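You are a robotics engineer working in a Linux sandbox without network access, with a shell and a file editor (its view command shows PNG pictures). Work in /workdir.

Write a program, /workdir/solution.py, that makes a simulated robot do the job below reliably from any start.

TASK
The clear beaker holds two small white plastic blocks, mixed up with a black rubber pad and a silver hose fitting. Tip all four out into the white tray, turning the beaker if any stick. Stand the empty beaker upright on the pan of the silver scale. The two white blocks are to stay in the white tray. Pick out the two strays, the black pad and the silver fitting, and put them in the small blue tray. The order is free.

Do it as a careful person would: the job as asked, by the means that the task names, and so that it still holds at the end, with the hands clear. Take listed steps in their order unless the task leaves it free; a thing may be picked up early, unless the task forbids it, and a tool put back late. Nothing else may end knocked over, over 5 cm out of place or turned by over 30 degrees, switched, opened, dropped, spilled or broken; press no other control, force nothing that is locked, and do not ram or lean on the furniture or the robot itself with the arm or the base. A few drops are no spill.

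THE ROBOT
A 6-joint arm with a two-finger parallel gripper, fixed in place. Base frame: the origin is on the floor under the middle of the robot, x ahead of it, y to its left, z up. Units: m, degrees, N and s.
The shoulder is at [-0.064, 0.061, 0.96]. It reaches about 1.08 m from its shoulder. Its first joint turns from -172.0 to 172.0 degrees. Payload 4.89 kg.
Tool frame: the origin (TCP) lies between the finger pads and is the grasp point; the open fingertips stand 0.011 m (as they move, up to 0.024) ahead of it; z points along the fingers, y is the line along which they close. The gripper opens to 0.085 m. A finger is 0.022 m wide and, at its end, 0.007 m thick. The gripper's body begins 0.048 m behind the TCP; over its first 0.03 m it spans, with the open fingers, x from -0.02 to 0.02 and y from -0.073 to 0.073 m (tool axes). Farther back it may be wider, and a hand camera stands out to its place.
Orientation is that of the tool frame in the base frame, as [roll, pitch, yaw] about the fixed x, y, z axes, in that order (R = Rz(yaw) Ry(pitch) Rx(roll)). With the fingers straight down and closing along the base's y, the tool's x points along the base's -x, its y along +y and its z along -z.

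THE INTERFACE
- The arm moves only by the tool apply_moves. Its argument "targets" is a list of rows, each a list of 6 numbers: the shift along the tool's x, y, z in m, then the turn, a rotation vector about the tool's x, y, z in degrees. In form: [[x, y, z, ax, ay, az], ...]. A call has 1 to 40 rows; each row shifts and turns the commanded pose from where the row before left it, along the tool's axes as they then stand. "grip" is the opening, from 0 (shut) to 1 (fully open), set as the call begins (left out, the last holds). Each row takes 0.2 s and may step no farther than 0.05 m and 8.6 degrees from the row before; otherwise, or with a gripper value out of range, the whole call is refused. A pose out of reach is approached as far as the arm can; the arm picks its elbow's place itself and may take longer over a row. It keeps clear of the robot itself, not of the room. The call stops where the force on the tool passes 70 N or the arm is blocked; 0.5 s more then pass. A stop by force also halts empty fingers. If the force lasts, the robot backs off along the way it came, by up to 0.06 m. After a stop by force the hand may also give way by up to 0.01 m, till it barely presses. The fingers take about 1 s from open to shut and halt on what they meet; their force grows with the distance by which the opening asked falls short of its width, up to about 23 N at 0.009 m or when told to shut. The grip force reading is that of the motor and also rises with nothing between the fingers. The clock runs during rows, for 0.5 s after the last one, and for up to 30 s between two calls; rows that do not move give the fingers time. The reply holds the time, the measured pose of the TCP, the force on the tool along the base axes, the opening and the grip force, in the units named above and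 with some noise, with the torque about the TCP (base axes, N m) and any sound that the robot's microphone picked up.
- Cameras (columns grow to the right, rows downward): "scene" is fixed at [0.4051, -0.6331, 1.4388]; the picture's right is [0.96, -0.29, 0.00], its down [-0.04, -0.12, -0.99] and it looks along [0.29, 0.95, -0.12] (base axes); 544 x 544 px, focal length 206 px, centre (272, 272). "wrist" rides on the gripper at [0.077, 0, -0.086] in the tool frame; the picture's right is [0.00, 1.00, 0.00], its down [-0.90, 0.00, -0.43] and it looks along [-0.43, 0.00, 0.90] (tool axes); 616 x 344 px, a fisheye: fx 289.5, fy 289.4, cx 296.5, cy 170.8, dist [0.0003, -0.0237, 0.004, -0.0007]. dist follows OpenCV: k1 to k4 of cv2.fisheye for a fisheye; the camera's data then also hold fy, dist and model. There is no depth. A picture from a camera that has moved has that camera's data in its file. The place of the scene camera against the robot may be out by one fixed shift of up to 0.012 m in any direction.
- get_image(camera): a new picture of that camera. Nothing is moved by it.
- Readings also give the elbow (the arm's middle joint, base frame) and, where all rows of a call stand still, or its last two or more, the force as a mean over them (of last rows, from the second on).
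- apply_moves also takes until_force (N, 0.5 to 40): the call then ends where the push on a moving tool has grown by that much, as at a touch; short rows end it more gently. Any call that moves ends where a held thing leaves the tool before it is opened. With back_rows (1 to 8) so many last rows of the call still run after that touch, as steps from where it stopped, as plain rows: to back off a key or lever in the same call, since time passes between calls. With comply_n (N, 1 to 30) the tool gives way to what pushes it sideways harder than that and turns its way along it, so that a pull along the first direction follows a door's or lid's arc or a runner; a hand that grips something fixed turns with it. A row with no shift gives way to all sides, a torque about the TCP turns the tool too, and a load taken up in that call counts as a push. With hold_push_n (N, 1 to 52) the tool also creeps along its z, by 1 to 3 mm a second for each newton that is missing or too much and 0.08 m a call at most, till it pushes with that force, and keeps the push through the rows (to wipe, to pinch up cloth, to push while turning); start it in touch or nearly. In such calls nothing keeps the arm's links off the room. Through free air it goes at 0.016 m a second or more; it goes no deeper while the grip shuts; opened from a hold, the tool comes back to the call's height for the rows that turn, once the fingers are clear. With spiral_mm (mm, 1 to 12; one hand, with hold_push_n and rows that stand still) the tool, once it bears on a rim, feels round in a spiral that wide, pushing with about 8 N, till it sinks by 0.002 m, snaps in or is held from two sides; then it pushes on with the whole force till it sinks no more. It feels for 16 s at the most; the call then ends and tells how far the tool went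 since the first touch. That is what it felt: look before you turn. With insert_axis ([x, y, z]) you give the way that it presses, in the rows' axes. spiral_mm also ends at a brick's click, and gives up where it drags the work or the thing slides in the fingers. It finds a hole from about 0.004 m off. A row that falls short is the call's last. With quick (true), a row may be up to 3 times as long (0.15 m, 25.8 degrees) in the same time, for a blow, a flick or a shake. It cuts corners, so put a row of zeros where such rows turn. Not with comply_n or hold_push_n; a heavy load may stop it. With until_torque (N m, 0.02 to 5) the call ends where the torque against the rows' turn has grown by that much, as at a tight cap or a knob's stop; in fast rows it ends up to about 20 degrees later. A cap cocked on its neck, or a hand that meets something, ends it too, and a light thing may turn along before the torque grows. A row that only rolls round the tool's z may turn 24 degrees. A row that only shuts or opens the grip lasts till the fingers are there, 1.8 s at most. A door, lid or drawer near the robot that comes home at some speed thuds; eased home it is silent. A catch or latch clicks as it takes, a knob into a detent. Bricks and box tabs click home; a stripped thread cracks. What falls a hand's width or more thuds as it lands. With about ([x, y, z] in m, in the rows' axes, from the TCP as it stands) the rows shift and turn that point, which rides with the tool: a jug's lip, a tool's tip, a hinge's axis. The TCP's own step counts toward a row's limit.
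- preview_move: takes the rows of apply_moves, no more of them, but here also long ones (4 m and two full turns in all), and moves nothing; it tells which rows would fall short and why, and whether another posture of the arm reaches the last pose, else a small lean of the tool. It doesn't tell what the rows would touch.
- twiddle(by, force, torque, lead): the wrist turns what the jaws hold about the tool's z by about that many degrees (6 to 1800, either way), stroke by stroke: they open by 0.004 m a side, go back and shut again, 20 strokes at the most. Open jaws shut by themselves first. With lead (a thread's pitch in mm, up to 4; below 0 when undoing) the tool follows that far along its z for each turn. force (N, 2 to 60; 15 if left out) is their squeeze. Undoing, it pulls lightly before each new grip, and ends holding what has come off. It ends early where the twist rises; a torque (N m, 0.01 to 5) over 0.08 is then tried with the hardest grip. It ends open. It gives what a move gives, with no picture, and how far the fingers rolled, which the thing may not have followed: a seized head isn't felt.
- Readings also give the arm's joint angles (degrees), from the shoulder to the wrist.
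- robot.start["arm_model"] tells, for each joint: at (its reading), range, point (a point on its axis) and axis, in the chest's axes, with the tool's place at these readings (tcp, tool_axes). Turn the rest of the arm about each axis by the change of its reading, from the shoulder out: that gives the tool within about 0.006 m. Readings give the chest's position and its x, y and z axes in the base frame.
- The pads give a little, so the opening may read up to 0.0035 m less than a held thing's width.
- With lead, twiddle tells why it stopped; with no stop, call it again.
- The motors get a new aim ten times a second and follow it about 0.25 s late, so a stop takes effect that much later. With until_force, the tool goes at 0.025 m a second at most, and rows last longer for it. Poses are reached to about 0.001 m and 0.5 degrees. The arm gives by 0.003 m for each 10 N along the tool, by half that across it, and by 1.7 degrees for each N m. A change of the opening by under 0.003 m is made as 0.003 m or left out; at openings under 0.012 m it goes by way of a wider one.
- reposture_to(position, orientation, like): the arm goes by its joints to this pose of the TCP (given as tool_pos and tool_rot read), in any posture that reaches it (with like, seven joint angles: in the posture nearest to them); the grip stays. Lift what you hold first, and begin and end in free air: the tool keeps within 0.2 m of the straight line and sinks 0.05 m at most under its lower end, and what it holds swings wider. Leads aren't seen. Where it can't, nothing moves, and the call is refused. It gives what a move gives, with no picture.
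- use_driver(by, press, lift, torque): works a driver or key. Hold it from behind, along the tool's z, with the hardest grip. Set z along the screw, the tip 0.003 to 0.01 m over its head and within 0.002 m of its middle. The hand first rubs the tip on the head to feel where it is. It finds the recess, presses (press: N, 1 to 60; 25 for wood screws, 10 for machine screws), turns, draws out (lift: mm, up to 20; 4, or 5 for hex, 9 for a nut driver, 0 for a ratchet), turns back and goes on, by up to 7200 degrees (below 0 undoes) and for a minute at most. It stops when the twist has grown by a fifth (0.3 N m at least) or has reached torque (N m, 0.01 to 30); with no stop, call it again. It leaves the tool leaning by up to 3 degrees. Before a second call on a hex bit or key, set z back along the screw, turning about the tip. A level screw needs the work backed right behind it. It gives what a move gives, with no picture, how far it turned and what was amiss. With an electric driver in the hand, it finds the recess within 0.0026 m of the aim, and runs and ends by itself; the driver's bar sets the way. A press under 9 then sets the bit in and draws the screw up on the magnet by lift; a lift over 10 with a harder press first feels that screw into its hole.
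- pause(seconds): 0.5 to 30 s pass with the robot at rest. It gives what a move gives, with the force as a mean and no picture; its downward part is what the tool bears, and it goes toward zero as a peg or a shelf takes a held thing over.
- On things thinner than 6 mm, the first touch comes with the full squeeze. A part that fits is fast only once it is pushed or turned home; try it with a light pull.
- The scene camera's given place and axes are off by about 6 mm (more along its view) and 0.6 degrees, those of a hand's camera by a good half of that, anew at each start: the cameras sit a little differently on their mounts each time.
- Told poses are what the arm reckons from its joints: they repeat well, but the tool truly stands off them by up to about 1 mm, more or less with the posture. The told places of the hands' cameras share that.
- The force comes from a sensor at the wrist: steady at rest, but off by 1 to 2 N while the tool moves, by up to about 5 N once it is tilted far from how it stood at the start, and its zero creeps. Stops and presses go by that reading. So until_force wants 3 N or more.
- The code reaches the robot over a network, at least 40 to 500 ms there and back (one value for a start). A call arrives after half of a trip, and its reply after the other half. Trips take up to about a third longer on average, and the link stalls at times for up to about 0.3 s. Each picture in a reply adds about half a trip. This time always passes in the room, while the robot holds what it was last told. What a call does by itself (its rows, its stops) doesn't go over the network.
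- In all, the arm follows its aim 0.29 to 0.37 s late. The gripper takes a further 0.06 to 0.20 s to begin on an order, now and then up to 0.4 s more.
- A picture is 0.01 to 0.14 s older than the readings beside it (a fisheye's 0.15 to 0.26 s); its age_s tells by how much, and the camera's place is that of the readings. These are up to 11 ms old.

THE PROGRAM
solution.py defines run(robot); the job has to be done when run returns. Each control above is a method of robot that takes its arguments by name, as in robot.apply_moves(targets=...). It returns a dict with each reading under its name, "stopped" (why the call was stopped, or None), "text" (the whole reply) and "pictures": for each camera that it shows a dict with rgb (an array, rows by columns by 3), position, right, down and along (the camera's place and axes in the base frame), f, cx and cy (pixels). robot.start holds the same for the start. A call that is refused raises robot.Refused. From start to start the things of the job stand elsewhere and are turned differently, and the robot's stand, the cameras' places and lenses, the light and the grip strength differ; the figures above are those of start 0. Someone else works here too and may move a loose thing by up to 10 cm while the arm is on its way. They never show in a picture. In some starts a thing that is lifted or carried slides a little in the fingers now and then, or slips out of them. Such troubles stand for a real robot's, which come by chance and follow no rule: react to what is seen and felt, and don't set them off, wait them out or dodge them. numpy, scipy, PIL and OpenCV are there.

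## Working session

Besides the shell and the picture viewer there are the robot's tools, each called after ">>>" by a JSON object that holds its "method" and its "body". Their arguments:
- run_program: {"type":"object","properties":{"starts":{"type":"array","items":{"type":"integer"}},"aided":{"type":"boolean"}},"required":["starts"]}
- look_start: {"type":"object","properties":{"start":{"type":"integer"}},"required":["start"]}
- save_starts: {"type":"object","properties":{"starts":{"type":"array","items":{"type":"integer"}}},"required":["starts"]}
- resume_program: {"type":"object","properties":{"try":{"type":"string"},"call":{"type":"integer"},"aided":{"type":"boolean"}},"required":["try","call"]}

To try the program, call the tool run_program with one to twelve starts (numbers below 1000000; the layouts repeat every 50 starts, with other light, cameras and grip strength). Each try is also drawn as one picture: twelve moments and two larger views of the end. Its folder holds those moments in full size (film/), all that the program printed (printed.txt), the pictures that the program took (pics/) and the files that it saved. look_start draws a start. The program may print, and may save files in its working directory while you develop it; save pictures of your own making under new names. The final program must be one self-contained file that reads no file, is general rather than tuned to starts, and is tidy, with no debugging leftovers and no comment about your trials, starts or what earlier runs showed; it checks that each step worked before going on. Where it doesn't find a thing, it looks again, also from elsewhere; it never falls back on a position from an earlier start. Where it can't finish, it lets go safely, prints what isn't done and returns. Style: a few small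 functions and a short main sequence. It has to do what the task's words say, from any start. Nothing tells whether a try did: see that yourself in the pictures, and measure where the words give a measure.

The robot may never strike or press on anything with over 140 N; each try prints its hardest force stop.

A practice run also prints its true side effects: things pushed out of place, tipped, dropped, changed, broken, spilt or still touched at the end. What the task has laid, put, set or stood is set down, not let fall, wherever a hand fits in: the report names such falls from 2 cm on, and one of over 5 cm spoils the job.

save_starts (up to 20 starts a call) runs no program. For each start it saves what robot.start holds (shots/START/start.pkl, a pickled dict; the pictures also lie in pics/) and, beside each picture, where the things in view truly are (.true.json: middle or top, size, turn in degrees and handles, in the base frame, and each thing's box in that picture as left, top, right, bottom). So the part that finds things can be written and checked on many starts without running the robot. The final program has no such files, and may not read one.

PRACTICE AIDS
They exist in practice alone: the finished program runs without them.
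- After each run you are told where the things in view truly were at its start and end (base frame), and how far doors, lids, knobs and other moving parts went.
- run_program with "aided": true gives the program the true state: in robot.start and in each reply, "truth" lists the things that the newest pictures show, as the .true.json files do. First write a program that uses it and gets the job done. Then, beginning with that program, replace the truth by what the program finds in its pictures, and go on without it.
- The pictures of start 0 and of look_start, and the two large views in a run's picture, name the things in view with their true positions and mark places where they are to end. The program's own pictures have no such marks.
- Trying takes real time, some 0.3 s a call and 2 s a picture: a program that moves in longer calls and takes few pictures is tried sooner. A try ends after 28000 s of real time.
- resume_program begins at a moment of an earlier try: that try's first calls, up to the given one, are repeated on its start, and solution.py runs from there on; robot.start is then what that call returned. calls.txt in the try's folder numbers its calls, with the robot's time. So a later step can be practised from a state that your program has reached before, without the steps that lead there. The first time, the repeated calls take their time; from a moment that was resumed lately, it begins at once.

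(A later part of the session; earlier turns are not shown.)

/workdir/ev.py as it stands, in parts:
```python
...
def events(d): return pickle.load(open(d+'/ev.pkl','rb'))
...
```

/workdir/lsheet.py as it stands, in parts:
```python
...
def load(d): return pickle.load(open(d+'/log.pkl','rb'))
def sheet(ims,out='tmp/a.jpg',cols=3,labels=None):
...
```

>>> {"method": "run_program", "body": {"starts": [331,314,273,229,239,206,326,332,218,250,263,313]}}

```text
start 331: the program ran to its end; ended at 724 s after 257 calls; force stops 1, the hardest at 70 N; side effects: none; picture: runs/041_start331/film.png
truly, at the start (base frame, m): lab beaker middle [0.639, 0.18, 0.847], turned -72.0 degrees; weighing tray middle [0.675, -0.011, 0.817], turned -132.0 degrees; bench scale pan top [0.569, 0.531, 0.818], turned -45.0 degrees; weighing tray top [0.675, -0.011, 0.804], turned -132.0 degrees; spacer tray middle [0.881, -0.191, 0.807], turned 53.0 degrees; bench scale tare button middle [0.535, 0.419, 0.819], slid to -0.0 (shut 0.0, open 0.002); printer switch middle [0.743, 0.34, 0.895], turned to 60.0 degrees (shut 0.0, open 60.0); print button middle [0.779, 0.293, 0.89], slid to -0.0 (shut 0.0, open 0.004)
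truly, at the end (base frame, m): lab beaker middle [0.64, 0.179, 0.847], turned -72.0 degrees; weighing tray middle [0.675, -0.011, 0.817], turned -132.0 degrees; bench scale pan top [0.569, 0.531, 0.818], turned -45.0 degrees; weighing tray top [0.675, -0.011, 0.804], turned -132.0 degrees; guide block middle [0.695, 0.001, 0.809], turned 23.0 degrees; spare clamp pad middle [0.683, -0.035, 0.819], turned -105.0 degrees; spacer tray middle [0.881, -0.191, 0.807], turned 53.0 degrees; hose fitting middle [0.718, -0.029, 0.811], turned -67.0 degrees; parts bin middle [-0.057, 0.679, 1.093], turned 135.0 degrees; brass spacer middle [-0.109, 0.69, 1.044], turned 144.0 degrees
truly, parts that move: bench scale tare button slides from 0 (shut) to 2 (open) mm: -0 at the start, -0 to -0 on the way, -0 at the end; printer switch turns from 0 (shut) to 60 (open) degrees: 60 at the start, 60 to 60 on the way, 60 at the end; print button slides from 0 (shut) to 4 (open) mm: -0 at the start, -0 to -0 on the way, -0 at the end; emergency stop button slides from 0 (shut) to 8 (open) mm: 0 at the start, 0 to 0 on the way, 0 at the end; tester power switch turns from 0 (shut) to 60 (open) degrees: 60 at the start, 60 to 60 on the way, 60 at the end; start button slides from 0 (shut) to 4 (open) mm: -0 at the start, -0 to -0 on the way, -0 at the end; reset button slides from 0 (shut) to 4 (open) mm: -0 at the start, -0 to -0 on the way, -0 at the end; mode dial turns from 0 (shut) to 120 (open) degrees: 0 at the start, 0 to 0 on the way, 0 at the end
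trouble: the arm fell short
trouble: the scale is not where it was
trouble: the arm fell short
trouble: the arm fell short
trouble: the arm fell short
trouble: the arm fell short
Stopped, because the arm fell short. Not done: stand it on the scale; get all four parts into the white tray; move the strays to the blue tray; leave the beaker on the pan; leave the two blocks in the white tray

start 314: the program ran to its end; ended at 370 s after 145 calls; force stops 0; side effects: none; picture: runs/041_start314/film.png
truly, at the start (base frame, m): lab beaker middle [0.569, 0.276, 0.847], turned -45.0 degrees; weighing tray middle [0.788, 0.053, 0.817], turned 82.0 degrees; bench scale pan top [0.556, 0.528, 0.818], turned -45.0 degrees; weighing tray top [0.788, 0.053, 0.804], turned 82.0 degrees; guide block middle [0.58, 0.29, 0.809], turned -45.0 degrees; spare clamp pad middle [0.592, 0.278, 0.819], turned -45.0 degrees; spacer tray middle [1.016, -0.295, 0.807], turned -44.0 degrees; hose fitting middle [0.573, 0.261, 0.815], turned -45.0 degrees; bench scale tare button middle [0.522, 0.416, 0.819], slid to -0.0 (shut 0.0, open 0.002); printer switch middle [0.743, 0.411, 0.895], turned to 60.0 degrees (shut 0.0, open 60.0); print button middle [0.779, 0.364, 0.89], slid to -0.0 (shut 0.0, open 0.004); bench scale middle [0.544, 0.515, 0.809], turned -45.0 degrees
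truly, at the end (base frame, m): lab beaker middle [0.556, 0.526, 0.865], turned -25.0 degrees; weighing tray middle [0.788, 0.053, 0.817], turned 82.0 degrees; bench scale pan top [0.556, 0.528, 0.818], turned -45.0 degrees; guide block middle [0.823, 0.052, 0.813], turned -36.0 degrees; weighing tray top [0.788, 0.053, 0.804], turned 82.0 degrees; guide block middle [0.805, 0.064, 0.809], turned -111.0 degrees; spare clamp pad middle [1.03, -0.274, 0.809], turned -120.0 degrees; spacer tray middle [1.015, -0.287, 0.807], turned -44.0 degrees; hose fitting middle [1.005, -0.303, 0.811], turned -8.0 degrees; reset button middle [0.919, 0.148, 0.86], slid to -0.0 (shut 0.0, open 0.004); mode dial middle [0.884, 0.219, 0.864], turned to 0.0 degrees (shut 0.0, open 120.0); start button middle [0.96, 0.107, 0.86], slid to -0.0 (shut 0.0, open 0.004); tester power switch middle [0.836, 0.267, 0.864], turned to 60.0 degrees (shut 0.0, open 60.0); emergency stop button middle [1.001, 0.159, 0.878], slid to 0.0 (shut 0.0, open 0.008); print button middle [0.779, 0.364, 0.89], slid to -0.0 (shut 0.0, open 0.004); printer switch middle [0.743, 0.411, 0.895], turned to 60.0 degrees (shut 0.0, open 60.0)
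truly, parts that move: bench scale tare button slides from 0 (shut) to 2 (open) mm: -0 at the start, -0 to -0 on the way, -0 at the end; printer switch turns from 0 (shut) to 60 (open) degrees: 60 at the start, 60 to 60 on the way, 60 at the end; print button slides from 0 (shut) to 4 (open) mm: -0 at the start, -0 to -0 on the way, -0 at the end; start button slides from 0 (shut) to 4 (open) mm: -0 at the start, -0 to -0 on the way, -0 at the end; alcohol dispenser dish slides from 0 (shut) to 12 (open) mm: -0 at the start, -0 to -0 on the way, -0 at the end; tester power switch turns from 0 (shut) to 60 (open) degrees: 60 at the start, 60 to 60 on the way, 60 at the end; reset button slides from 0 (shut) to 4 (open) mm: -0 at the start, -0 to -0 on the way, -0 at the end; mode dial turns from 0 (shut) to 120 (open) degrees: 0 at the start, 0 to 0 on the way, 0 at the end

start 273: the program ran to its end; ended at 552 s after 224 calls; force stops 0; side effects: none; picture: runs/041_start273/film.png
truly, at the start (base frame, m): lab beaker middle [0.677, 0.2, 0.847], turned 22.0 degrees; weighing tray middle [0.824, 0.081, 0.817], turned -53.0 degrees; bench scale pan top [0.612, 0.513, 0.818], turned -45.0 degrees; weighing tray top [0.824, 0.081, 0.804], turned -53.0 degrees; spacer tray middle [0.984, -0.051, 0.807], turned -16.0 degrees
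truly, at the end (base frame, m): lab beaker middle [0.609, 0.511, 0.865], turned 46.0 degrees; weighing tray middle [0.824, 0.081, 0.817], turned -53.0 degrees; bench scale pan top [0.612, 0.513, 0.818], turned -45.0 degrees; guide block middle [0.844, 0.105, 0.809], turned 148.0 degrees; weighing tray top [0.824, 0.081, 0.804], turned -53.0 degrees; guide block middle [0.832, 0.066, 0.812], turned -64.0 degrees; spare clamp pad middle [0.989, -0.028, 0.809], turned -95.0 degrees; spacer tray middle [0.981, -0.045, 0.807], turned -16.0 degrees; hose fitting middle [0.978, -0.063, 0.811], turned 8.0 degrees; mode dial middle [0.919, 0.184, 0.864], turned to 0.0 degrees (shut 0.0, open 120.0); reset button middle [0.955, 0.113, 0.86], slid to -0.0 (shut 0.0, open 0.004); tester power switch middle [0.871, 0.232, 0.864], turned to 60.0 degrees (shut 0.0, open 60.0); start button middle [0.996, 0.072, 0.86], slid to -0.0 (shut 0.0, open 0.004); print button middle [0.814, 0.329, 0.89], slid to -0.0 (shut 0.0, open 0.004); emergency stop button middle [1.036, 0.124, 0.878], slid to 0.0 (shut 0.0, open 0.008); printer switch middle [0.779, 0.375, 0.895], turned to 60.0 degrees (shut 0.0, open 60.0)
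truly, parts that move: bench scale tare button slides from 0 (shut) to 2 (open) mm: -0 at the start, -0 to -0 on the way, -0 at the end; emergency stop button slides from 0 (shut) to 8 (open) mm: 0 at the start, 0 to 0 on the way, 0 at the end; mode dial turns from 0 (shut) to 120 (open) degrees: 0 at the start, 0 to 0 on the way, 0 at the end; tester power switch turns from 0 (shut) to 60 (open) degrees: 60 at the start, 60 to 60 on the way, 60 at the end; print button slides from 0 (shut) to 4 (open) mm: -0 at the start, -0 to -0 on the way, -0 at the end; start button slides from 0 (shut) to 4 (open) mm: -0 at the start, -0 to -0 on the way, -0 at the end; reset button slides from 0 (shut) to 4 (open) mm: -0 at the start, -0 to -0 on the way, -0 at the end; printer switch turns from 0 (shut) to 60 (open) degrees: 60 at the start, 60 to 60 on the way, 60 at the end
trouble: the scale is not where it was
trouble: the arm fell short

start 229: the program ran to its end; ended at 374 s after 146 calls; force stops 0; side effects: none; picture: runs/041_start229/film.png
truly, at the start (base frame, m): lab beaker middle [0.577, 0.062, 0.847], turned -65.0 degrees; weighing tray middle [0.782, -0.048, 0.817], turned -76.0 degrees; bench scale pan top [0.615, 0.485, 0.818], turned -45.0 degrees; weighing tray top [0.782, -0.048, 0.804], turned -76.0 degrees; spacer tray middle [0.979, -0.216, 0.807], turned 66.0 degrees; printer switch middle [0.708, 0.375, 0.895], turned to 60.0 degrees (shut 0.0, open 60.0); bench scale tare button middle [0.581, 0.373, 0.819], slid to -0.0 (shut 0.0, open 0.002); print button middle [0.743, 0.329, 0.89], slid to -0.0 (shut 0.0, open 0.004); bench scale middle [0.602, 0.472, 0.809], turned -45.0 degrees; tester power switch middle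 [0.8, 0.232, 0.864], turned to 60.0 degrees (shut 0.0, open 60.0)
truly, at the end (base frame, m): lab beaker middle [0.61, 0.484, 0.865], turned -10.0 degrees; weighing tray middle [0.782, -0.048, 0.817], turned -76.0 degrees; bench scale pan top [0.615, 0.485, 0.818], turned -45.0 degrees; guide block middle [0.801, -0.051, 0.809], turned -91.0 degrees; weighing tray top [0.782, -0.048, 0.804], turned -76.0 degrees; guide block middle [0.764, -0.006, 0.809], turned -173.0 degrees; spare clamp pad middle [1.001, -0.225, 0.819], turned 29.0 degrees; spacer tray middle [0.979, -0.216, 0.807], turned 66.0 degrees; hose fitting middle [0.964, -0.201, 0.811], turned 88.0 degrees; mode dial middle [0.849, 0.184, 0.864], turned to 0.0 degrees (shut 0.0, open 120.0); reset button middle [0.884, 0.113, 0.86], slid to -0.0 (shut 0.0, open 0.004); tester power switch middle [0.8, 0.232, 0.864], turned to 60.0 degrees (shut 0.0, open 60.0); start button middle [0.925, 0.072, 0.86], slid to -0.0 (shut 0.0, open 0.004); emergency stop button middle [0.965, 0.124, 0.878], slid to 0.0 (shut 0.0, open 0.008); print button middle [0.743, 0.329, 0.89], slid to -0.0 (shut 0.0, open 0.004); printer switch middle [0.708, 0.375, 0.895], turned to 60.0 degrees (shut 0.0, open 60.0)
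truly, parts that move: printer switch turns from 0 (shut) to 60 (open) degrees: 60 at the start, 60 to 60 on the way, 60 at the end; bench scale tare button slides from 0 (shut) to 2 (open) mm: -0 at the start, -0 to -0 on the way, -0 at the end; print button slides from 0 (shut) to 4 (open) mm: -0 at the start, -0 to -0 on the way, -0 at the end; tester power switch turns from 0 (shut) to 60 (open) degrees: 60 at the start, 60 to 60 on the way, 60 at the end; emergency stop button slides from 0 (shut) to 8 (open) mm: 0 at the start, 0 to 0 on the way, 0 at the end; start button slides from 0 (shut) to 4 (open) mm: -0 at the start, -0 to -0 on the way, -0 at the end; reset button slides from 0 (shut) to 4 (open) mm: -0 at the start, -0 to -0 on the way, -0 at the end; mode dial turns from 0 (shut) to 120 (open) degrees: 0 at the start, 0 to 0 on the way, 0 at the end

start 239: the program ran to its end; ended at 391 s after 153 calls; force stops 0; side effects: none; picture: runs/041_start239/film.png
truly, at the start (base frame, m): lab beaker middle [0.642, 0.288, 0.847], turned 111.0 degrees; weighing tray middle [0.771, 0.103, 0.817], turned -79.0 degrees; bench scale pan top [0.612, 0.513, 0.818], turned -45.0 degrees; weighing tray top [0.771, 0.103, 0.804], turned -79.0 degrees; spacer tray middle [0.926, 0.028, 0.807], turned -7.0 degrees
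truly, at the end (base frame, m): lab beaker middle [0.612, 0.512, 0.865], turned 128.0 degrees; weighing tray middle [0.772, 0.103, 0.817], turned -79.0 degrees; bench scale pan top [0.612, 0.513, 0.818], turned -45.0 degrees; guide block middle [0.742, 0.094, 0.809], turned -47.0 degrees; weighing tray top [0.772, 0.103, 0.804], turned -79.0 degrees; guide block middle [0.789, 0.144, 0.813], turned 149.0 degrees; spare clamp pad middle [0.928, 0.05, 0.809], turned 70.0 degrees; spacer tray middle [0.922, 0.029, 0.807], turned -4.0 degrees; hose fitting middle [0.924, 0.009, 0.811], turned -82.0 degrees; tester power switch middle [0.907, 0.267, 0.864], turned to 60.0 degrees (shut 0.0, open 60.0); mode dial middle [0.955, 0.219, 0.864], turned to 0.0 degrees (shut 0.0, open 120.0); reset button middle [0.99, 0.148, 0.86], slid to -0.0 (shut 0.0, open 0.004); print button middle [0.849, 0.364, 0.89], slid to -0.0 (shut 0.0, open 0.004); start button middle [1.031, 0.107, 0.86], slid to -0.0 (shut 0.0, open 0.004); printer switch middle [0.814, 0.411, 0.895], turned to 60.0 degrees (shut 0.0, open 60.0); emergency stop button middle [1.071, 0.159, 0.878], slid to 0.0 (shut 0.0, open 0.008)
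truly, parts that move: bench scale tare button slides from 0 (shut) to 2 (open) mm: -0 at the start, -0 to -0 on the way, -0 at the end; mode dial turns from 0 (shut) to 120 (open) degrees: 0 at the start, 0 to 0 on the way, 0 at the end; emergency stop button slides from 0 (shut) to 8 (open) mm: 0 at the start, 0 to 0 on the way, 0 at the end; tester power switch turns from 0 (shut) to 60 (open) degrees: 60 at the start, 60 to 60 on the way, 60 at the end; printer switch turns from 0 (shut) to 60 (open) degrees: 60 at the start, 60 to 60 on the way, 60 at the end; reset button slides from 0 (shut) to 4 (open) mm: -0 at the start, -0 to -0 on the way, -0 at the end; start button slides from 0 (shut) to 4 (open) mm: -0 at the start, -0 to -0 on the way, -0 at the end; print button slides from 0 (shut) to 4 (open) mm: -0 at the start, -0 to -0 on the way, -0 at the end

start 206: the program ran to its end; ended at 391 s after 214 calls; force stops 0; side effects: beaker tipped; picture: runs/041_start206/film.png
truly, at the start (base frame, m): lab beaker middle [0.436, 0.311, 0.847], turned 44.0 degrees; weighing tray middle [0.561, 0.15, 0.817], turned 157.0 degrees; bench scale pan top [0.525, 0.568, 0.818], turned -45.0 degrees; weighing tray top [0.561, 0.15, 0.804], turned 157.0 degrees; spacer tray middle [0.768, -0.078, 0.807], turned -76.0 degrees; parts bin middle [-0.092, 0.785, 1.093], turned 135.0 degrees
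truly, at the end (base frame, m): lab beaker middle [0.561, 0.574, 0.851], turned 124.0 degrees; weighing tray middle [0.561, 0.15, 0.817], turned 157.0 degrees; bench scale pan top [0.525, 0.568, 0.818], turned -45.0 degrees; guide block middle [0.57, 0.098, 0.82], turned -139.0 degrees; weighing tray top [0.561, 0.15, 0.804], turned 157.0 degrees; guide block middle [0.569, 0.104, 0.809], turned -2.0 degrees; spare clamp pad middle [0.567, 0.15, 0.809], turned -121.0 degrees; spacer tray middle [0.768, -0.078, 0.807], turned -76.0 degrees; hose fitting middle [0.619, 0.157, 0.811], turned -23.0 degrees; parts bin middle [-0.092, 0.785, 1.093], turned 135.0 degrees
truly, parts that move: bench scale tare button slides from 0 (shut) to 2 (open) mm: -0 at the start, -0 to -0 on the way, -0 at the end; emergency stop button slides from 0 (shut) to 8 (open) mm: 0 at the start, 0 to 0 on the way, 0 at the end; tester power switch turns from 0 (shut) to 60 (open) degrees: 60 at the start, 60 to 60 on the way, 60 at the end; start button slides from 0 (shut) to 4 (open) mm: -0 at the start, -0 to -0 on the way, -0 at the end; reset button slides from 0 (shut) to 4 (open) mm: -0 at the start, -0 to -0 on the way, -0 at the end; mode dial turns from 0 (shut) to 120 (open) degrees: 0 at the start, 0 to 0 on the way, 0 at the end; alcohol dispenser dish slides from 0 (shut) to 12 (open) mm: -0 at the start, -0 to -0 on the way, -0 at the end; printer switch turns from 0 (shut) to 60 (open) degrees: 60 at the start, 60 to 60 on the way, 60 at the end
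trouble: the arm fell short
trouble: the arm fell short
trouble: the arm fell short
trouble: the arm fell short
trouble: the arm fell short
Stopped, because the arm fell short. Not done: stand it on the scale; get all four parts into the white tray; move the strays to the blue tray; leave the beaker on the pan; leave the two blocks in the white tray

start 326: the program ran to its end; ended at 344 s after 136 calls; force stops 0; side effects: none; picture: runs/041_start326/film.png
truly, at the start (base frame, m): lab beaker middle [0.446, 0.308, 0.847], turned -65.0 degrees; weighing tray middle [0.813, 0.151, 0.817], turned -47.0 degrees; bench scale pan top [0.634, 0.608, 0.818], turned -45.0 degrees; weighing tray top [0.813, 0.151, 0.804], turned -47.0 degrees; spacer tray middle [1.003, -0.075, 0.807], turned 176.0 degrees; parts bin middle [0.014, 0.75, 1.093], turned 135.0 degrees; bench scale tare button middle [0.599, 0.496, 0.819], slid to -0.0 (shut 0.0, open 0.002)
truly, at the end (base frame, m): lab beaker middle [0.63, 0.606, 0.865], turned -32.0 degrees; weighing tray middle [0.813, 0.151, 0.817], turned -47.0 degrees; bench scale pan top [0.634, 0.608, 0.818], turned -45.0 degrees; guide block middle [0.873, 0.144, 0.812], turned -160.0 degrees; weighing tray top [0.813, 0.151, 0.804], turned -47.0 degrees; guide block middle [0.808, 0.096, 0.809], turned 48.0 degrees; spare clamp pad middle [1.004, -0.096, 0.809], turned -87.0 degrees; spacer tray middle [1.003, -0.075, 0.807], turned 176.0 degrees; hose fitting middle [1.003, -0.054, 0.811], turned -83.0 degrees; tester power switch middle [0.907, 0.267, 0.864], turned to 60.0 degrees (shut 0.0, open 60.0); mode dial middle [0.955, 0.219, 0.864], turned to 0.0 degrees (shut 0.0, open 120.0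); print button middle [0.849, 0.364, 0.89], slid to -0.0 (shut 0.0, open 0.004); reset button middle [0.99, 0.148, 0.86], slid to -0.0 (shut 0.0, open 0.004); printer switch middle [0.814, 0.411, 0.895], turned to 60.0 degrees (shut 0.0, open 60.0); start button middle [1.031, 0.107, 0.86], slid to -0.0 (shut 0.0, open 0.004); emergency stop button middle [1.071, 0.159, 0.878], slid to 0.0 (shut 0.0, open 0.008)
truly, parts that move: bench scale tare button slides from 0 (shut) to 2 (open) mm: -0 at the start, -0 to -0 on the way, -0 at the end; emergency stop button slides from 0 (shut) to 8 (open) mm: 0 at the start, 0 to 0 on the way, 0 at the end; mode dial turns from 0 (shut) to 120 (open) degrees: 0 at the start, 0 to 0 on the way, 0 at the end; tester power switch turns from 0 (shut) to 60 (open) degrees: 60 at the start, 60 to 60 on the way, 60 at the end; start button slides from 0 (shut) to 4 (open) mm: -0 at the start, -0 to -0 on the way, -0 at the end; reset button slides from 0 (shut) to 4 (open) mm: -0 at the start, -0 to -0 on the way, -0 at the end; alcohol dispenser dish slides from 0 (shut) to 12 (open) mm: -0 at the start, -0 to -0 on the way, -0 at the end; printer switch turns from 0 (shut) to 60 (open) degrees: 60 at the start, 60 to 60 on the way, 60 at the end

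start 332: the program ran to its end; ended at 376 s after 149 calls; force stops 0; side effects: none; picture: runs/041_start332/film.png
truly, at the start (base frame, m): lab beaker middle [0.528, 0.145, 0.847], turned -131.0 degrees; weighing tray middle [0.648, 0.049, 0.817], turned -62.0 degrees; bench scale pan top [0.508, 0.663, 0.818], turned -45.0 degrees; guide block middle [0.531, 0.157, 0.809], turned -131.0 degrees; weighing tray top [0.648, 0.049, 0.804], turned -62.0 degrees; spacer tray middle [0.894, -0.102, 0.807], turned -15.0 degrees
truly, at the end (base frame, m): lab beaker middle [0.505, 0.663, 0.865], turned -68.0 degrees; weighing tray middle [0.649, 0.049, 0.817], turned -62.0 degrees; bench scale pan top [0.508, 0.663, 0.818], turned -45.0 degrees; guide block middle [0.688, 0.006, 0.813], turned 40.0 degrees; weighing tray top [0.649, 0.049, 0.804], turned -62.0 degrees; guide block middle [0.651, 0.079, 0.809], turned 163.0 degrees; spare clamp pad middle [0.889, -0.123, 0.809], turned -88.0 degrees; spacer tray middle [0.893, -0.102, 0.807], turned -14.0 degrees; hose fitting middle [0.904, -0.078, 0.811], turned -85.0 degrees; start button middle [0.819, 0.249, 0.86], slid to -0.0 (shut 0.0, open 0.004); reset button middle [0.778, 0.29, 0.86], slid to -0.0 (shut 0.0, open 0.004); mode dial middle [0.742, 0.361, 0.864], turned to 0.0 degrees (shut 0.0, open 120.0); emergency stop button middle [0.859, 0.301, 0.878], slid to 0.0 (shut 0.0, open 0.008); tester power switch middle [0.694, 0.409, 0.864], turned to 60.0 degrees (shut 0.0, open 60.0); plug-in relay middle [0.955, 0.113, 0.81], turned 135.0 degrees
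truly, parts that move: printer switch turns from 0 (shut) to 60 (open) degrees: 60 at the start, 60 to 60 on the way, 60 at the end; start button slides from 0 (shut) to 4 (open) mm: -0 at the start, -0 to -0 on the way, -0 at the end; emergency stop button slides from 0 (shut) to 8 (open) mm: 0 at the start, 0 to 0 on the way, 0 at the end; reset button slides from 0 (shut) to 4 (open) mm: -0 at the start, -0 to -0 on the way, -0 at the end; alcohol dispenser dish slides from 0 (shut) to 12 (open) mm: -0 at the start, -0 to -0 on the way, -0 at the end; bench scale tare button slides from 0 (shut) to 2 (open) mm: -0 at the start, -0 to -0 on the way, -0 at the end; print button slides from 0 (shut) to 4 (open) mm: -0 at the start, -0 to -0 on the way, -0 at the end; tester power switch turns from 0 (shut) to 60 (open) degrees: 60 at the start, 60 to 60 on the way, 60 at the end

start 218: the program ran to its end; ended at 363 s after 211 calls; force stops 0; side effects: none; picture: runs/041_start218/film.png
truly, at the start (base frame, m): lab beaker middle [0.554, 0.17, 0.847], turned 62.0 degrees; weighing tray middle [0.735, -0.028, 0.817], turned 24.0 degrees; bench scale pan top [0.594, 0.577, 0.818], turned -45.0 degrees; weighing tray top [0.735, -0.028, 0.804], turned 24.0 degrees; spacer tray middle [0.894, 0.054, 0.807], turned 54.0 degrees; hose fitting middle [0.568, 0.179, 0.815], turned 62.0 degrees
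truly, at the end (base frame, m): lab beaker middle [0.554, 0.17, 0.847], turned 62.0 degrees; weighing tray middle [0.735, -0.028, 0.817], turned 24.0 degrees; bench scale pan top [0.594, 0.577, 0.818], turned -45.0 degrees; weighing tray top [0.735, -0.028, 0.804], turned 24.0 degrees; spacer tray middle [0.894, 0.054, 0.807], turned 54.0 degrees
truly, parts that move: emergency stop button slides from 0 (shut) to 8 (open) mm: 0 at the start, 0 to 0 on the way, 0 at the end; mode dial turns from 0 (shut) to 120 (open) degrees: 0 at the start, 0 to 0 on the way, 0 at the end; tester power switch turns from 0 (shut) to 60 (open) degrees: 60 at the start, 60 to 60 on the way, 60 at the end; printer switch turns from 0 (shut) to 60 (open) degrees: 60 at the start, 60 to 60 on the way, 60 at the end; start button slides from 0 (shut) to 4 (open) mm: -0 at the start, -0 to -0 on the way, -0 at the end; reset button slides from 0 (shut) to 4 (open) mm: -0 at the start, -0 to -0 on the way, -0 at the end; print button slides from 0 (shut) to 4 (open) mm: -0 at the start, -0 to -0 on the way, -0 at the end; alcohol dispenser dish slides from 0 (shut) to 12 (open) mm: -0 at the start, -0 to -0 on the way, -0 at the end
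trouble: the arm fell short
trouble: the arm fell short
trouble: the arm fell short
trouble: the arm fell short
trouble: the arm fell short
Stopped, because the arm fell short. Not done: tip the beaker out; stand it on the scale; get all four parts into the white tray; move the strays to the blue tray; leave the beaker on the pan; leave the two blocks in the white tray
trouble: the arm fell short

start 250: the program ran to its end; ended at 398 s after 134 calls; force stops 0; side effects: none; picture: runs/041_start250/film.png
truly, at the start (base frame, m): lab beaker middle [0.37, 0.375, 0.847], turned 14.0 degrees; weighing tray middle [0.636, 0.187, 0.817], turned -90.0 degrees; bench scale pan top [0.528, 0.57, 0.818], turned -45.0 degrees; guide block middle [0.36, 0.367, 0.809], turned 14.0 degrees; weighing tray top [0.636, 0.187, 0.804], turned -90.0 degrees; guide block middle [0.363, 0.391, 0.809], turned 14.0 degrees; spare clamp pad middle [0.38, 0.395, 0.819], turned 14.0 degrees; spacer tray middle [0.871, -0.007, 0.807], turned -43.0 degrees; hose fitting middle [0.385, 0.371, 0.815], turned 14.0 degrees; bench scale tare button middle [0.493, 0.457, 0.819], slid to -0.0 (shut 0.0, open 0.002); printer switch middle [0.708, 0.446, 0.895], turned to 60.0 degrees (shut 0.0, open 60.0); bench scale middle [0.515, 0.557, 0.809], turned -45.0 degrees; print button middle [0.743, 0.4, 0.89], slid to -0.0 (shut 0.0, open 0.004)
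truly, at the end (base frame, m): lab beaker middle [0.522, 0.561, 0.865], turned 47.0 degrees; weighing tray middle [0.636, 0.187, 0.817], turned -90.0 degrees; bench scale pan top [0.528, 0.57, 0.818], turned -45.0 degrees; guide block middle [0.609, 0.242, 0.809], turned -93.0 degrees; weighing tray top [0.636, 0.187, 0.804], turned -90.0 degrees; guide block middle [0.67, 0.159, 0.813], turned 39.0 degrees; spare clamp pad middle [0.888, 0.009, 0.809], turned 90.0 degrees; spacer tray middle [0.871, -0.007, 0.807], turned -43.0 degrees; hose fitting middle [0.864, -0.022, 0.815], turned 137.0 degrees; tester power switch middle [0.8, 0.303, 0.864], turned to 60.0 degrees (shut 0.0, open 60.0); print button middle [0.743, 0.4, 0.89], slid to -0.0 (shut 0.0, open 0.004); mode dial middle [0.849, 0.255, 0.864], turned to 0.0 degrees (shut 0.0, open 120.0); printer switch middle [0.708, 0.446, 0.895], turned to 60.0 degrees (shut 0.0, open 60.0); reset button middle [0.884, 0.184, 0.86], slid to -0.0 (shut 0.0, open 0.004); start button middle [0.925, 0.143, 0.86], slid to -0.0 (shut 0.0, open 0.004); bench scale tare button middle [0.493, 0.457, 0.819], slid to -0.0 (shut 0.0, open 0.002)
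truly, parts that move: bench scale tare button slides from 0 (shut) to 2 (open) mm: -0 at the start, -0 to -0 on the way, -0 at the end; printer switch turns from 0 (shut) to 60 (open) degrees: 60 at the start, 60 to 60 on the way, 60 at the end; print button slides from 0 (shut) to 4 (open) mm: -0 at the start, -0 to -0 on the way, -0 at the end; emergency stop button slides from 0 (shut) to 8 (open) mm: 0 at the start, 0 to 0 on the way, 0 at the end; tester power switch turns from 0 (shut) to 60 (open) degrees: 60 at the start, 60 to 60 on the way, 60 at the end; start button slides from 0 (shut) to 4 (open) mm: -0 at the start, -0 to -0 on the way, -0 at the end; reset button slides from 0 (shut) to 4 (open) mm: -0 at the start, -0 to -0 on the way, -0 at the end; mode dial turns from 0 (shut) to 120 (open) degrees: 0 at the start, 0 to 0 on the way, 0 at the end

start 263: the program ran to its end; ended at 347 s after 134 calls; force stops 0; side effects: none; picture: runs/041_start263/film.png
truly, at the start (base frame, m): lab beaker middle [0.749, 0.028, 0.847], turned -120.0 degrees; weighing tray middle [0.822, 0.143, 0.817], turned -39.0 degrees; bench scale pan top [0.655, 0.586, 0.818], turned -45.0 degrees; weighing tray top [0.822, 0.143, 0.804], turned -39.0 degrees; spacer tray middle [1.061, -0.229, 0.807], turned -114.0 degrees
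truly, at the end (base frame, m): lab beaker middle [0.655, 0.585, 0.865], turned -78.0 degrees; weighing tray middle [0.822, 0.143, 0.817], turned -39.0 degrees; bench scale pan top [0.655, 0.586, 0.818], turned -45.0 degrees; guide block middle [0.835, 0.095, 0.809], turned 102.0 degrees; weighing tray top [0.822, 0.143, 0.804], turned -39.0 degrees; guide block middle [0.785, 0.109, 0.813], turned -127.0 degrees; spare clamp pad middle [1.082, -0.231, 0.809], turned -73.0 degrees; spacer tray middle [1.055, -0.23, 0.807], turned -111.0 degrees; hose fitting middle [1.044, -0.216, 0.811], turned 96.0 degrees; reset button middle [0.919, 0.219, 0.86], slid to -0.0 (shut 0.0, open 0.004); mode dial middle [0.884, 0.29, 0.864], turned to 0.0 degrees (shut 0.0, open 120.0); start button middle [0.96, 0.178, 0.86], slid to -0.0 (shut 0.0, open 0.004); tester power switch middle [0.836, 0.338, 0.864], turned to 60.0 degrees (shut 0.0, open 60.0); emergency stop button middle [1.001, 0.23, 0.878], slid to 0.0 (shut 0.0, open 0.008); print button middle [0.779, 0.435, 0.89], slid to -0.0 (shut 0.0, open 0.004); printer switch middle [0.743, 0.482, 0.895], turned to 60.0 degrees (shut 0.0, open 60.0)
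truly, parts that move: start button slides from 0 (shut) to 4 (open) mm: -0 at the start, -0 to -0 on the way, -0 at the end; printer switch turns from 0 (shut) to 60 (open) degrees: 60 at the start, 60 to 60 on the way, 60 at the end; alcohol dispenser dish slides from 0 (shut) to 12 (open) mm: -0 at the start, -0 to -0 on the way, -0 at the end; mode dial turns from 0 (shut) to 120 (open) degrees: 0 at the start, 0 to 0 on the way, 0 at the end; bench scale tare button slides from 0 (shut) to 2 (open) mm: -0 at the start, -0 to -0 on the way, -0 at the end; print button slides from 0 (shut) to 4 (open) mm: -0 at the start, -0 to -0 on the way, -0 at the end; tester power switch turns from 0 (shut) to 60 (open) degrees: 60 at the start, 60 to 60 on the way, 60 at the end; reset button slides from 0 (shut) to 4 (open) mm: -0 at the start, -0 to -0 on the way, -0 at the end

start 313: the program ran to its end; ended at 425 s after 165 calls; force stops 0; side effects: none; picture: runs/041_start313/film.png
truly, at the start (base frame, m): lab beaker middle [0.749, 0.028, 0.847], turned -120.0 degrees; weighing tray middle [0.822, 0.143, 0.817], turned -39.0 degrees; bench scale pan top [0.655, 0.586, 0.818], turned -45.0 degrees; weighing tray top [0.822, 0.143, 0.804], turned -39.0 degrees; spacer tray middle [1.061, -0.229, 0.807], turned -114.0 degrees
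truly, at the end (base frame, m): lab beaker middle [0.654, 0.584, 0.865], turned -79.0 degrees; weighing tray middle [0.822, 0.143, 0.817], turned -39.0 degrees; bench scale pan top [0.655, 0.586, 0.818], turned -45.0 degrees; guide block middle [0.802, 0.103, 0.809], turned -128.0 degrees; weighing tray top [0.822, 0.143, 0.804], turned -39.0 degrees; guide block middle [0.858, 0.111, 0.813], turned -86.0 degrees; spare clamp pad middle [1.046, -0.22, 0.809], turned -67.0 degrees; spacer tray middle [1.059, -0.228, 0.807], turned -114.0 degrees; hose fitting middle [1.06, -0.237, 0.811], turned -85.0 degrees; reset button middle [0.919, 0.219, 0.86], slid to -0.0 (shut 0.0, open 0.004); start button middle [0.96, 0.178, 0.86], slid to -0.0 (shut 0.0, open 0.004); mode dial middle [0.884, 0.29, 0.864], turned to 0.0 degrees (shut 0.0, open 120.0); tester power switch middle [0.836, 0.338, 0.864], turned to 60.0 degrees (shut 0.0, open 60.0); emergency stop button middle [1.001, 0.23, 0.878], slid to 0.0 (shut 0.0, open 0.008); print button middle [0.779, 0.435, 0.89], slid to -0.0 (shut 0.0, open 0.004); printer switch middle [0.743, 0.482, 0.895], turned to 60.0 degrees (shut 0.0, open 60.0)
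truly, parts that move: start button slides from 0 (shut) to 4 (open) mm: -0 at the start, -0 to -0 on the way, -0 at the end; printer switch turns from 0 (shut) to 60 (open) degrees: 60 at the start, 60 to 60 on the way, 60 at the end; bench scale tare button slides from 0 (shut) to 2 (open) mm: -0 at the start, -0 to -0 on the way, -0 at the end; print button slides from 0 (shut) to 4 (open) mm: -0 at the start, -0 to -0 on the way, -0 at the end; alcohol dispenser dish slides from 0 (shut) to 12 (open) mm: -0 at the start, -0 to -0 on the way, -0 at the end; tester power switch turns from 0 (shut) to 60 (open) degrees: 60 at the start, 60 to 60 on the way, 60 at the end; mode dial turns from 0 (shut) to 120 (open) degrees: 0 at the start, 0 to 0 on the way, 0 at the end; reset button slides from 0 (shut) to 4 (open) mm: -0 at the start, -0 to -0 on the way, -0 at the end
```

```bash
cd /workdir && cat > t_tr.py <<'E'
from ev import *
def c(z): return f'({z.real:.2f},{z.imag:.2f})'
for d in sys.argv[2:]:
    E=events(d);print('\n==',d);n=0
    for i,e in enumerate(E):
        if e['kind']=='match' and (e['nviews']>1 or not e['out'] or e['out'][0][2]<.55 or 'a' in sys.argv[1]):
            print(('\n' if e['nviews']>1 else '')+f"{e['name'][:5]}{'*' if e['nviews']>1 else ''} p{e['pic']}",*[f"{c(x[0])}{x[2]:.2f}" for x in e['out'][:3 if e['nviews']>1 else 1]],end='; ')
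        if e['kind']=='move' and e['stopped']: print(f"\n  #{e['n']} {e['at']} {np.round(e['tool_pos'],3).tolist()} w{e['width']*1000:.0f} {e['stopped'][:50]}")
        if e['kind']=='trouble':
            m=[x for x in E[:i] if x['kind']=='move'][-1];n+=1
            print(f"\n  TROUBLE {e['out']} #{m['n']} {m['at']} {np.round(m['tool_pos'],3).tolist()} {np.int32(m['joint angles']).tolist()}")
            if n>=int(sys.argv[1][0]): break
E
python t_tr.py 2 runs/041_start331 runs/041_start218 runs/041_start273;  python t_tr.py 1 runs/041_start206; python - <<'E'
from ev import *
for e in events('runs/041_start331'):
    if e['kind']=='move' and e['stopped']: print(e['n'],e['at'],e['tool_pos'],e['tool_rot'],e['ft_force'],e['stopped'][:70])
E
```

```text
== runs/041_start331

blue * p6 (0.88,-0.19)0.94 (-0.14,0.91)0.27 (1.00,0.10)0.03; 
scale* p7 (0.65,0.59)0.16 (0.17,0.68)0.15 (0.84,0.54)0.14; scale p8 (0.54,0.57)0.13; scale p9 (0.28,0.65)0.15; scale p10 (0.93,0.46)0.23; 
white* p10 (0.68,-0.01)0.40 (-0.03,-0.92)0.11 (0.83,0.36)0.07; 
beake* p11 (0.64,0.18)0.63 (0.03,-0.84)0.31 (0.78,0.36)0.25; 
  TROUBLE the arm fell short #42 attempts/survey/sweep/travel/go/follow [0.156, 0.458, 1.19] [58, -15, 0, 102, 103, 84, -18]

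scale* p19 (0.56,0.52)0.22 (0.64,0.59)0.17 (0.17,0.68)0.15; scale p20 (0.56,0.52)0.54; white p24 (0.67,-0.01)0.42; scale p26 (0.56,0.52)0.31; scale p27 (0.56,0.52)0.17; 
  TROUBLE the scale is not where it was #99 attempts/weigh/past_beaker/locate/look/view/picture [0.384, 0.654, 1.034] [53, 32, 0, 63, 95, 90, 6]

== runs/041_start218

blue * p6 (0.89,0.05)0.90 (1.16,0.06)0.40 (0.98,0.47)0.37; 
scale* p7 (0.58,0.56)0.74 (0.03,0.74)0.18 (0.84,-0.14)0.12; scale p8 (0.58,0.56)0.51; 
white* p8 (0.73,-0.03)0.44 (0.04,0.54)0.11 (-0.02,0.59)0.11; 
beake* p9 (0.56,0.17)0.49 (0.05,-0.74)0.32 (0.02,-0.80)0.30; beake p10 (0.56,0.17)0.29; beake p11 (0.03,-0.83)0.10; beake p12 (-0.11,-0.77)0.09; 
  TROUBLE the arm fell short #42 attempts/survey/sweep/travel/go/follow [0.072, -0.49, 1.189] [-107, -12, 0, 100, 104, 84, -18]

beake* p19 (0.55,0.17)0.55 (0.05,-0.74)0.32 (0.28,0.59)0.29; beake p20 (0.56,0.17)0.25; beake p21 (0.02,-0.84)0.09; beake p22 (0.33,0.66)0.34; beake p23 (0.36,0.72)0.36; beake p24 (0.39,0.76)0.35; 
  TROUBLE the arm fell short #85 attempts/survey/sweep/travel/go/follow [0.096, 0.469, 1.195] [65, -16, 0, 102, 103, 83, -19]

== runs/041_start273

blue * p6 (0.98,-0.05)0.84 (0.04,1.13)0.24 (1.04,0.39)0.14; 
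scale* p7 (0.19,0.71)0.19 (0.60,0.50)0.18 (0.68,0.63)0.18; scale p8 (0.16,0.80)0.14; scale p9 (0.60,0.50)0.50; 
white* p9 (0.82,0.08)0.36 (-0.01,-0.91)0.10 (0.86,0.40)0.09; 
beake* p10 (0.68,0.20)0.70 (-0.04,-0.79)0.30 (0.05,-0.83)0.29; white p14 (0.82,0.08)0.42; white p15 (0.83,0.08)0.27; white p16 (0.82,0.08)0.51; white p17 (0.82,0.08)0.33; 
  #71 attempts/weigh/stand_beaker/feel/follow [0.608, 0.511, 0.886] w68 stopped in row 22: the force on the tool changed b
scale p20 (0.53,0.54)0.12; scale p21 (0.60,0.50)0.19; 
  TROUBLE the scale is not where it was #78 attempts/weigh/is_on_pan/locate/look/view/picture [0.517, 0.56, 1.031] [40, 31, 0, 66, 97, 90, -2]

scale* p28 (0.19,0.71)0.21 (0.68,0.63)0.18 (0.60,0.50)0.17; scale p29 (0.15,0.79)0.15; scale p30 (0.70,0.65)0.15; scale p31 (0.54,0.53)0.13; 
  TROUBLE the arm fell short #115 attempts/survey/sweep/travel/go/follow [0.113, 0.468, 1.194] [63, -15, 0, 102, 104, 83, -18]

== runs/041_start206

blue * p6 (0.76,-0.08)0.95 (0.96,0.19)0.03 (0.47,0.36)0.00; 
scale* p7 (0.51,0.55)0.76 (0.98,-0.07)0.19 (0.61,0.69)0.19; 
white* p8 (0.56,0.15)0.74 (0.61,0.25)0.11 (0.79,0.47)0.10; 
beake* p9 (0.44,0.31)0.67 (0.02,-0.80)0.31 (-0.05,-0.79)0.29; 
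  #62 attempts/weigh/stand_beaker/feel/follow [0.524, 0.563, 0.886] w68 stopped in row 22: the force on the tool changed b
beake p18 (0.52,0.59)0.29; beake p19 (0.49,0.71)0.31; beake p20 (0.47,0.78)0.31; beake p21 (0.45,0.81)0.29; beake p22 (0.37,0.84)0.30; 
  TROUBLE the arm fell short #83 attempts/weigh/is_on_pan/locate/look/travel/go/follow [0.264, 0.807, 1.099] [65, 39, 0, 47, 102, 87, -2]
103 attempts/let_go/stand_beaker/feel/follow [0.6356, 0.1781, 0.8663] [179.9, 54.9, -178.3] [1.6, 0.6, 2.4] stopped in row 22: the force on the tool changed by as much as was ask
175 attempts/survey/finds/locate/look/travel/go/follow [0.1946, 0.6538, 1.0401] [177.7, 0.0, -101.1] [0.8, -1.7, 2.8] stopped in row 5: the force on the tool passed its limit at 70 N (the 
```

```bash
cd /workdir && python - <<'E'
from ev import *
ims=[];lab=[]
for d,ks in(('331',(0,1,8,20,26,27)),('273',(9,20,21)),('218',(1,10,8)),('206',(16,17,18))):
    L=load('runs/041_start'+d)
    for k in ks: ims.append(cv2.resize(L[k]['pic']['rgb'],None,fx=.8,fy=.8,interpolation=cv2.INTER_AREA));lab.append(f'{d} p{k}')
sheet(ims,'tmp/a.jpg',3,lab)
for e in events('runs/041_start206'):
    if e['kind']=='move' and 52<e['n']<68: print(e['n'],round(e['t'],1),e['at'][9:],e['rows'],np.round(e['tool_pos'],4).tolist(),round(e['width']*1000,1),e['ft_force'],'HEARD' if 'heard' in e['text'] else '')
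E
```

```text
53 121.8 pour/go/follow 18 [0.514, 0.1987, 0.8807] 67.6 [-1.4, 0.7, 2.4] 
54 130.5 pour/go/follow 40 [0.5283, 0.1832, 0.8747] 67.6 [-1.7, 2.0, 3.5] 
55 139.3 pour/go/follow 40 [0.541, 0.1705, 0.8782] 67.6 [-1.8, 2.2, 4.4] 
56 140.6 pour/go/follow 3 [0.5414, 0.1695, 0.8792] 67.6 [-1.4, 2.5, 4.4] 
57 144.3 pour/go/follow 15 [0.5111, 0.2012, 0.9762] 67.6 [0.2, 0.1, -0.3] 
58 148.3 weigh/past_beaker/locate/look/travel/go/follow 16 [0.6703, 0.3973, 1.031] 68.5 [-0.1, -0.8, -0.4] 
59 149.2 weigh/past_beaker/locate/look/view/picture 1 [0.6703, 0.3971, 1.0311] 68.5 [0.3, -0.7, -0.5] 
61 158.5 weigh/stand_beaker/travel/go/follow 15 [0.5243, 0.5629, 0.9439] 68.5 [0.4, 1.8, -1.0] 
62 163.5 weigh/stand_beaker/feel/follow 29 [0.524, 0.5627, 0.886] 68.5 [0.7, 2.0, 0.2] 
63 164.8 weigh/stand_beaker/grip 1 [0.5241, 0.5627, 0.8862] 85.3 [0.5, 2.0, -0.3] 
64 167.0 weigh/stand_beaker/go/follow 7 [0.4834, 0.5341, 1.0] 85.3 [0.4, 0.9, -0.2] 
65 169.7 weigh/is_on_pan/locate/look/travel/go/follow 10 [0.5012, 0.5364, 1.032] 85.3 [0.3, -0.6, 0.8] 
66 170.7 weigh/is_on_pan/locate/look/view/picture 1 [0.5013, 0.5364, 1.032] 85.3 [0.3, -0.6, 0.7] 
```

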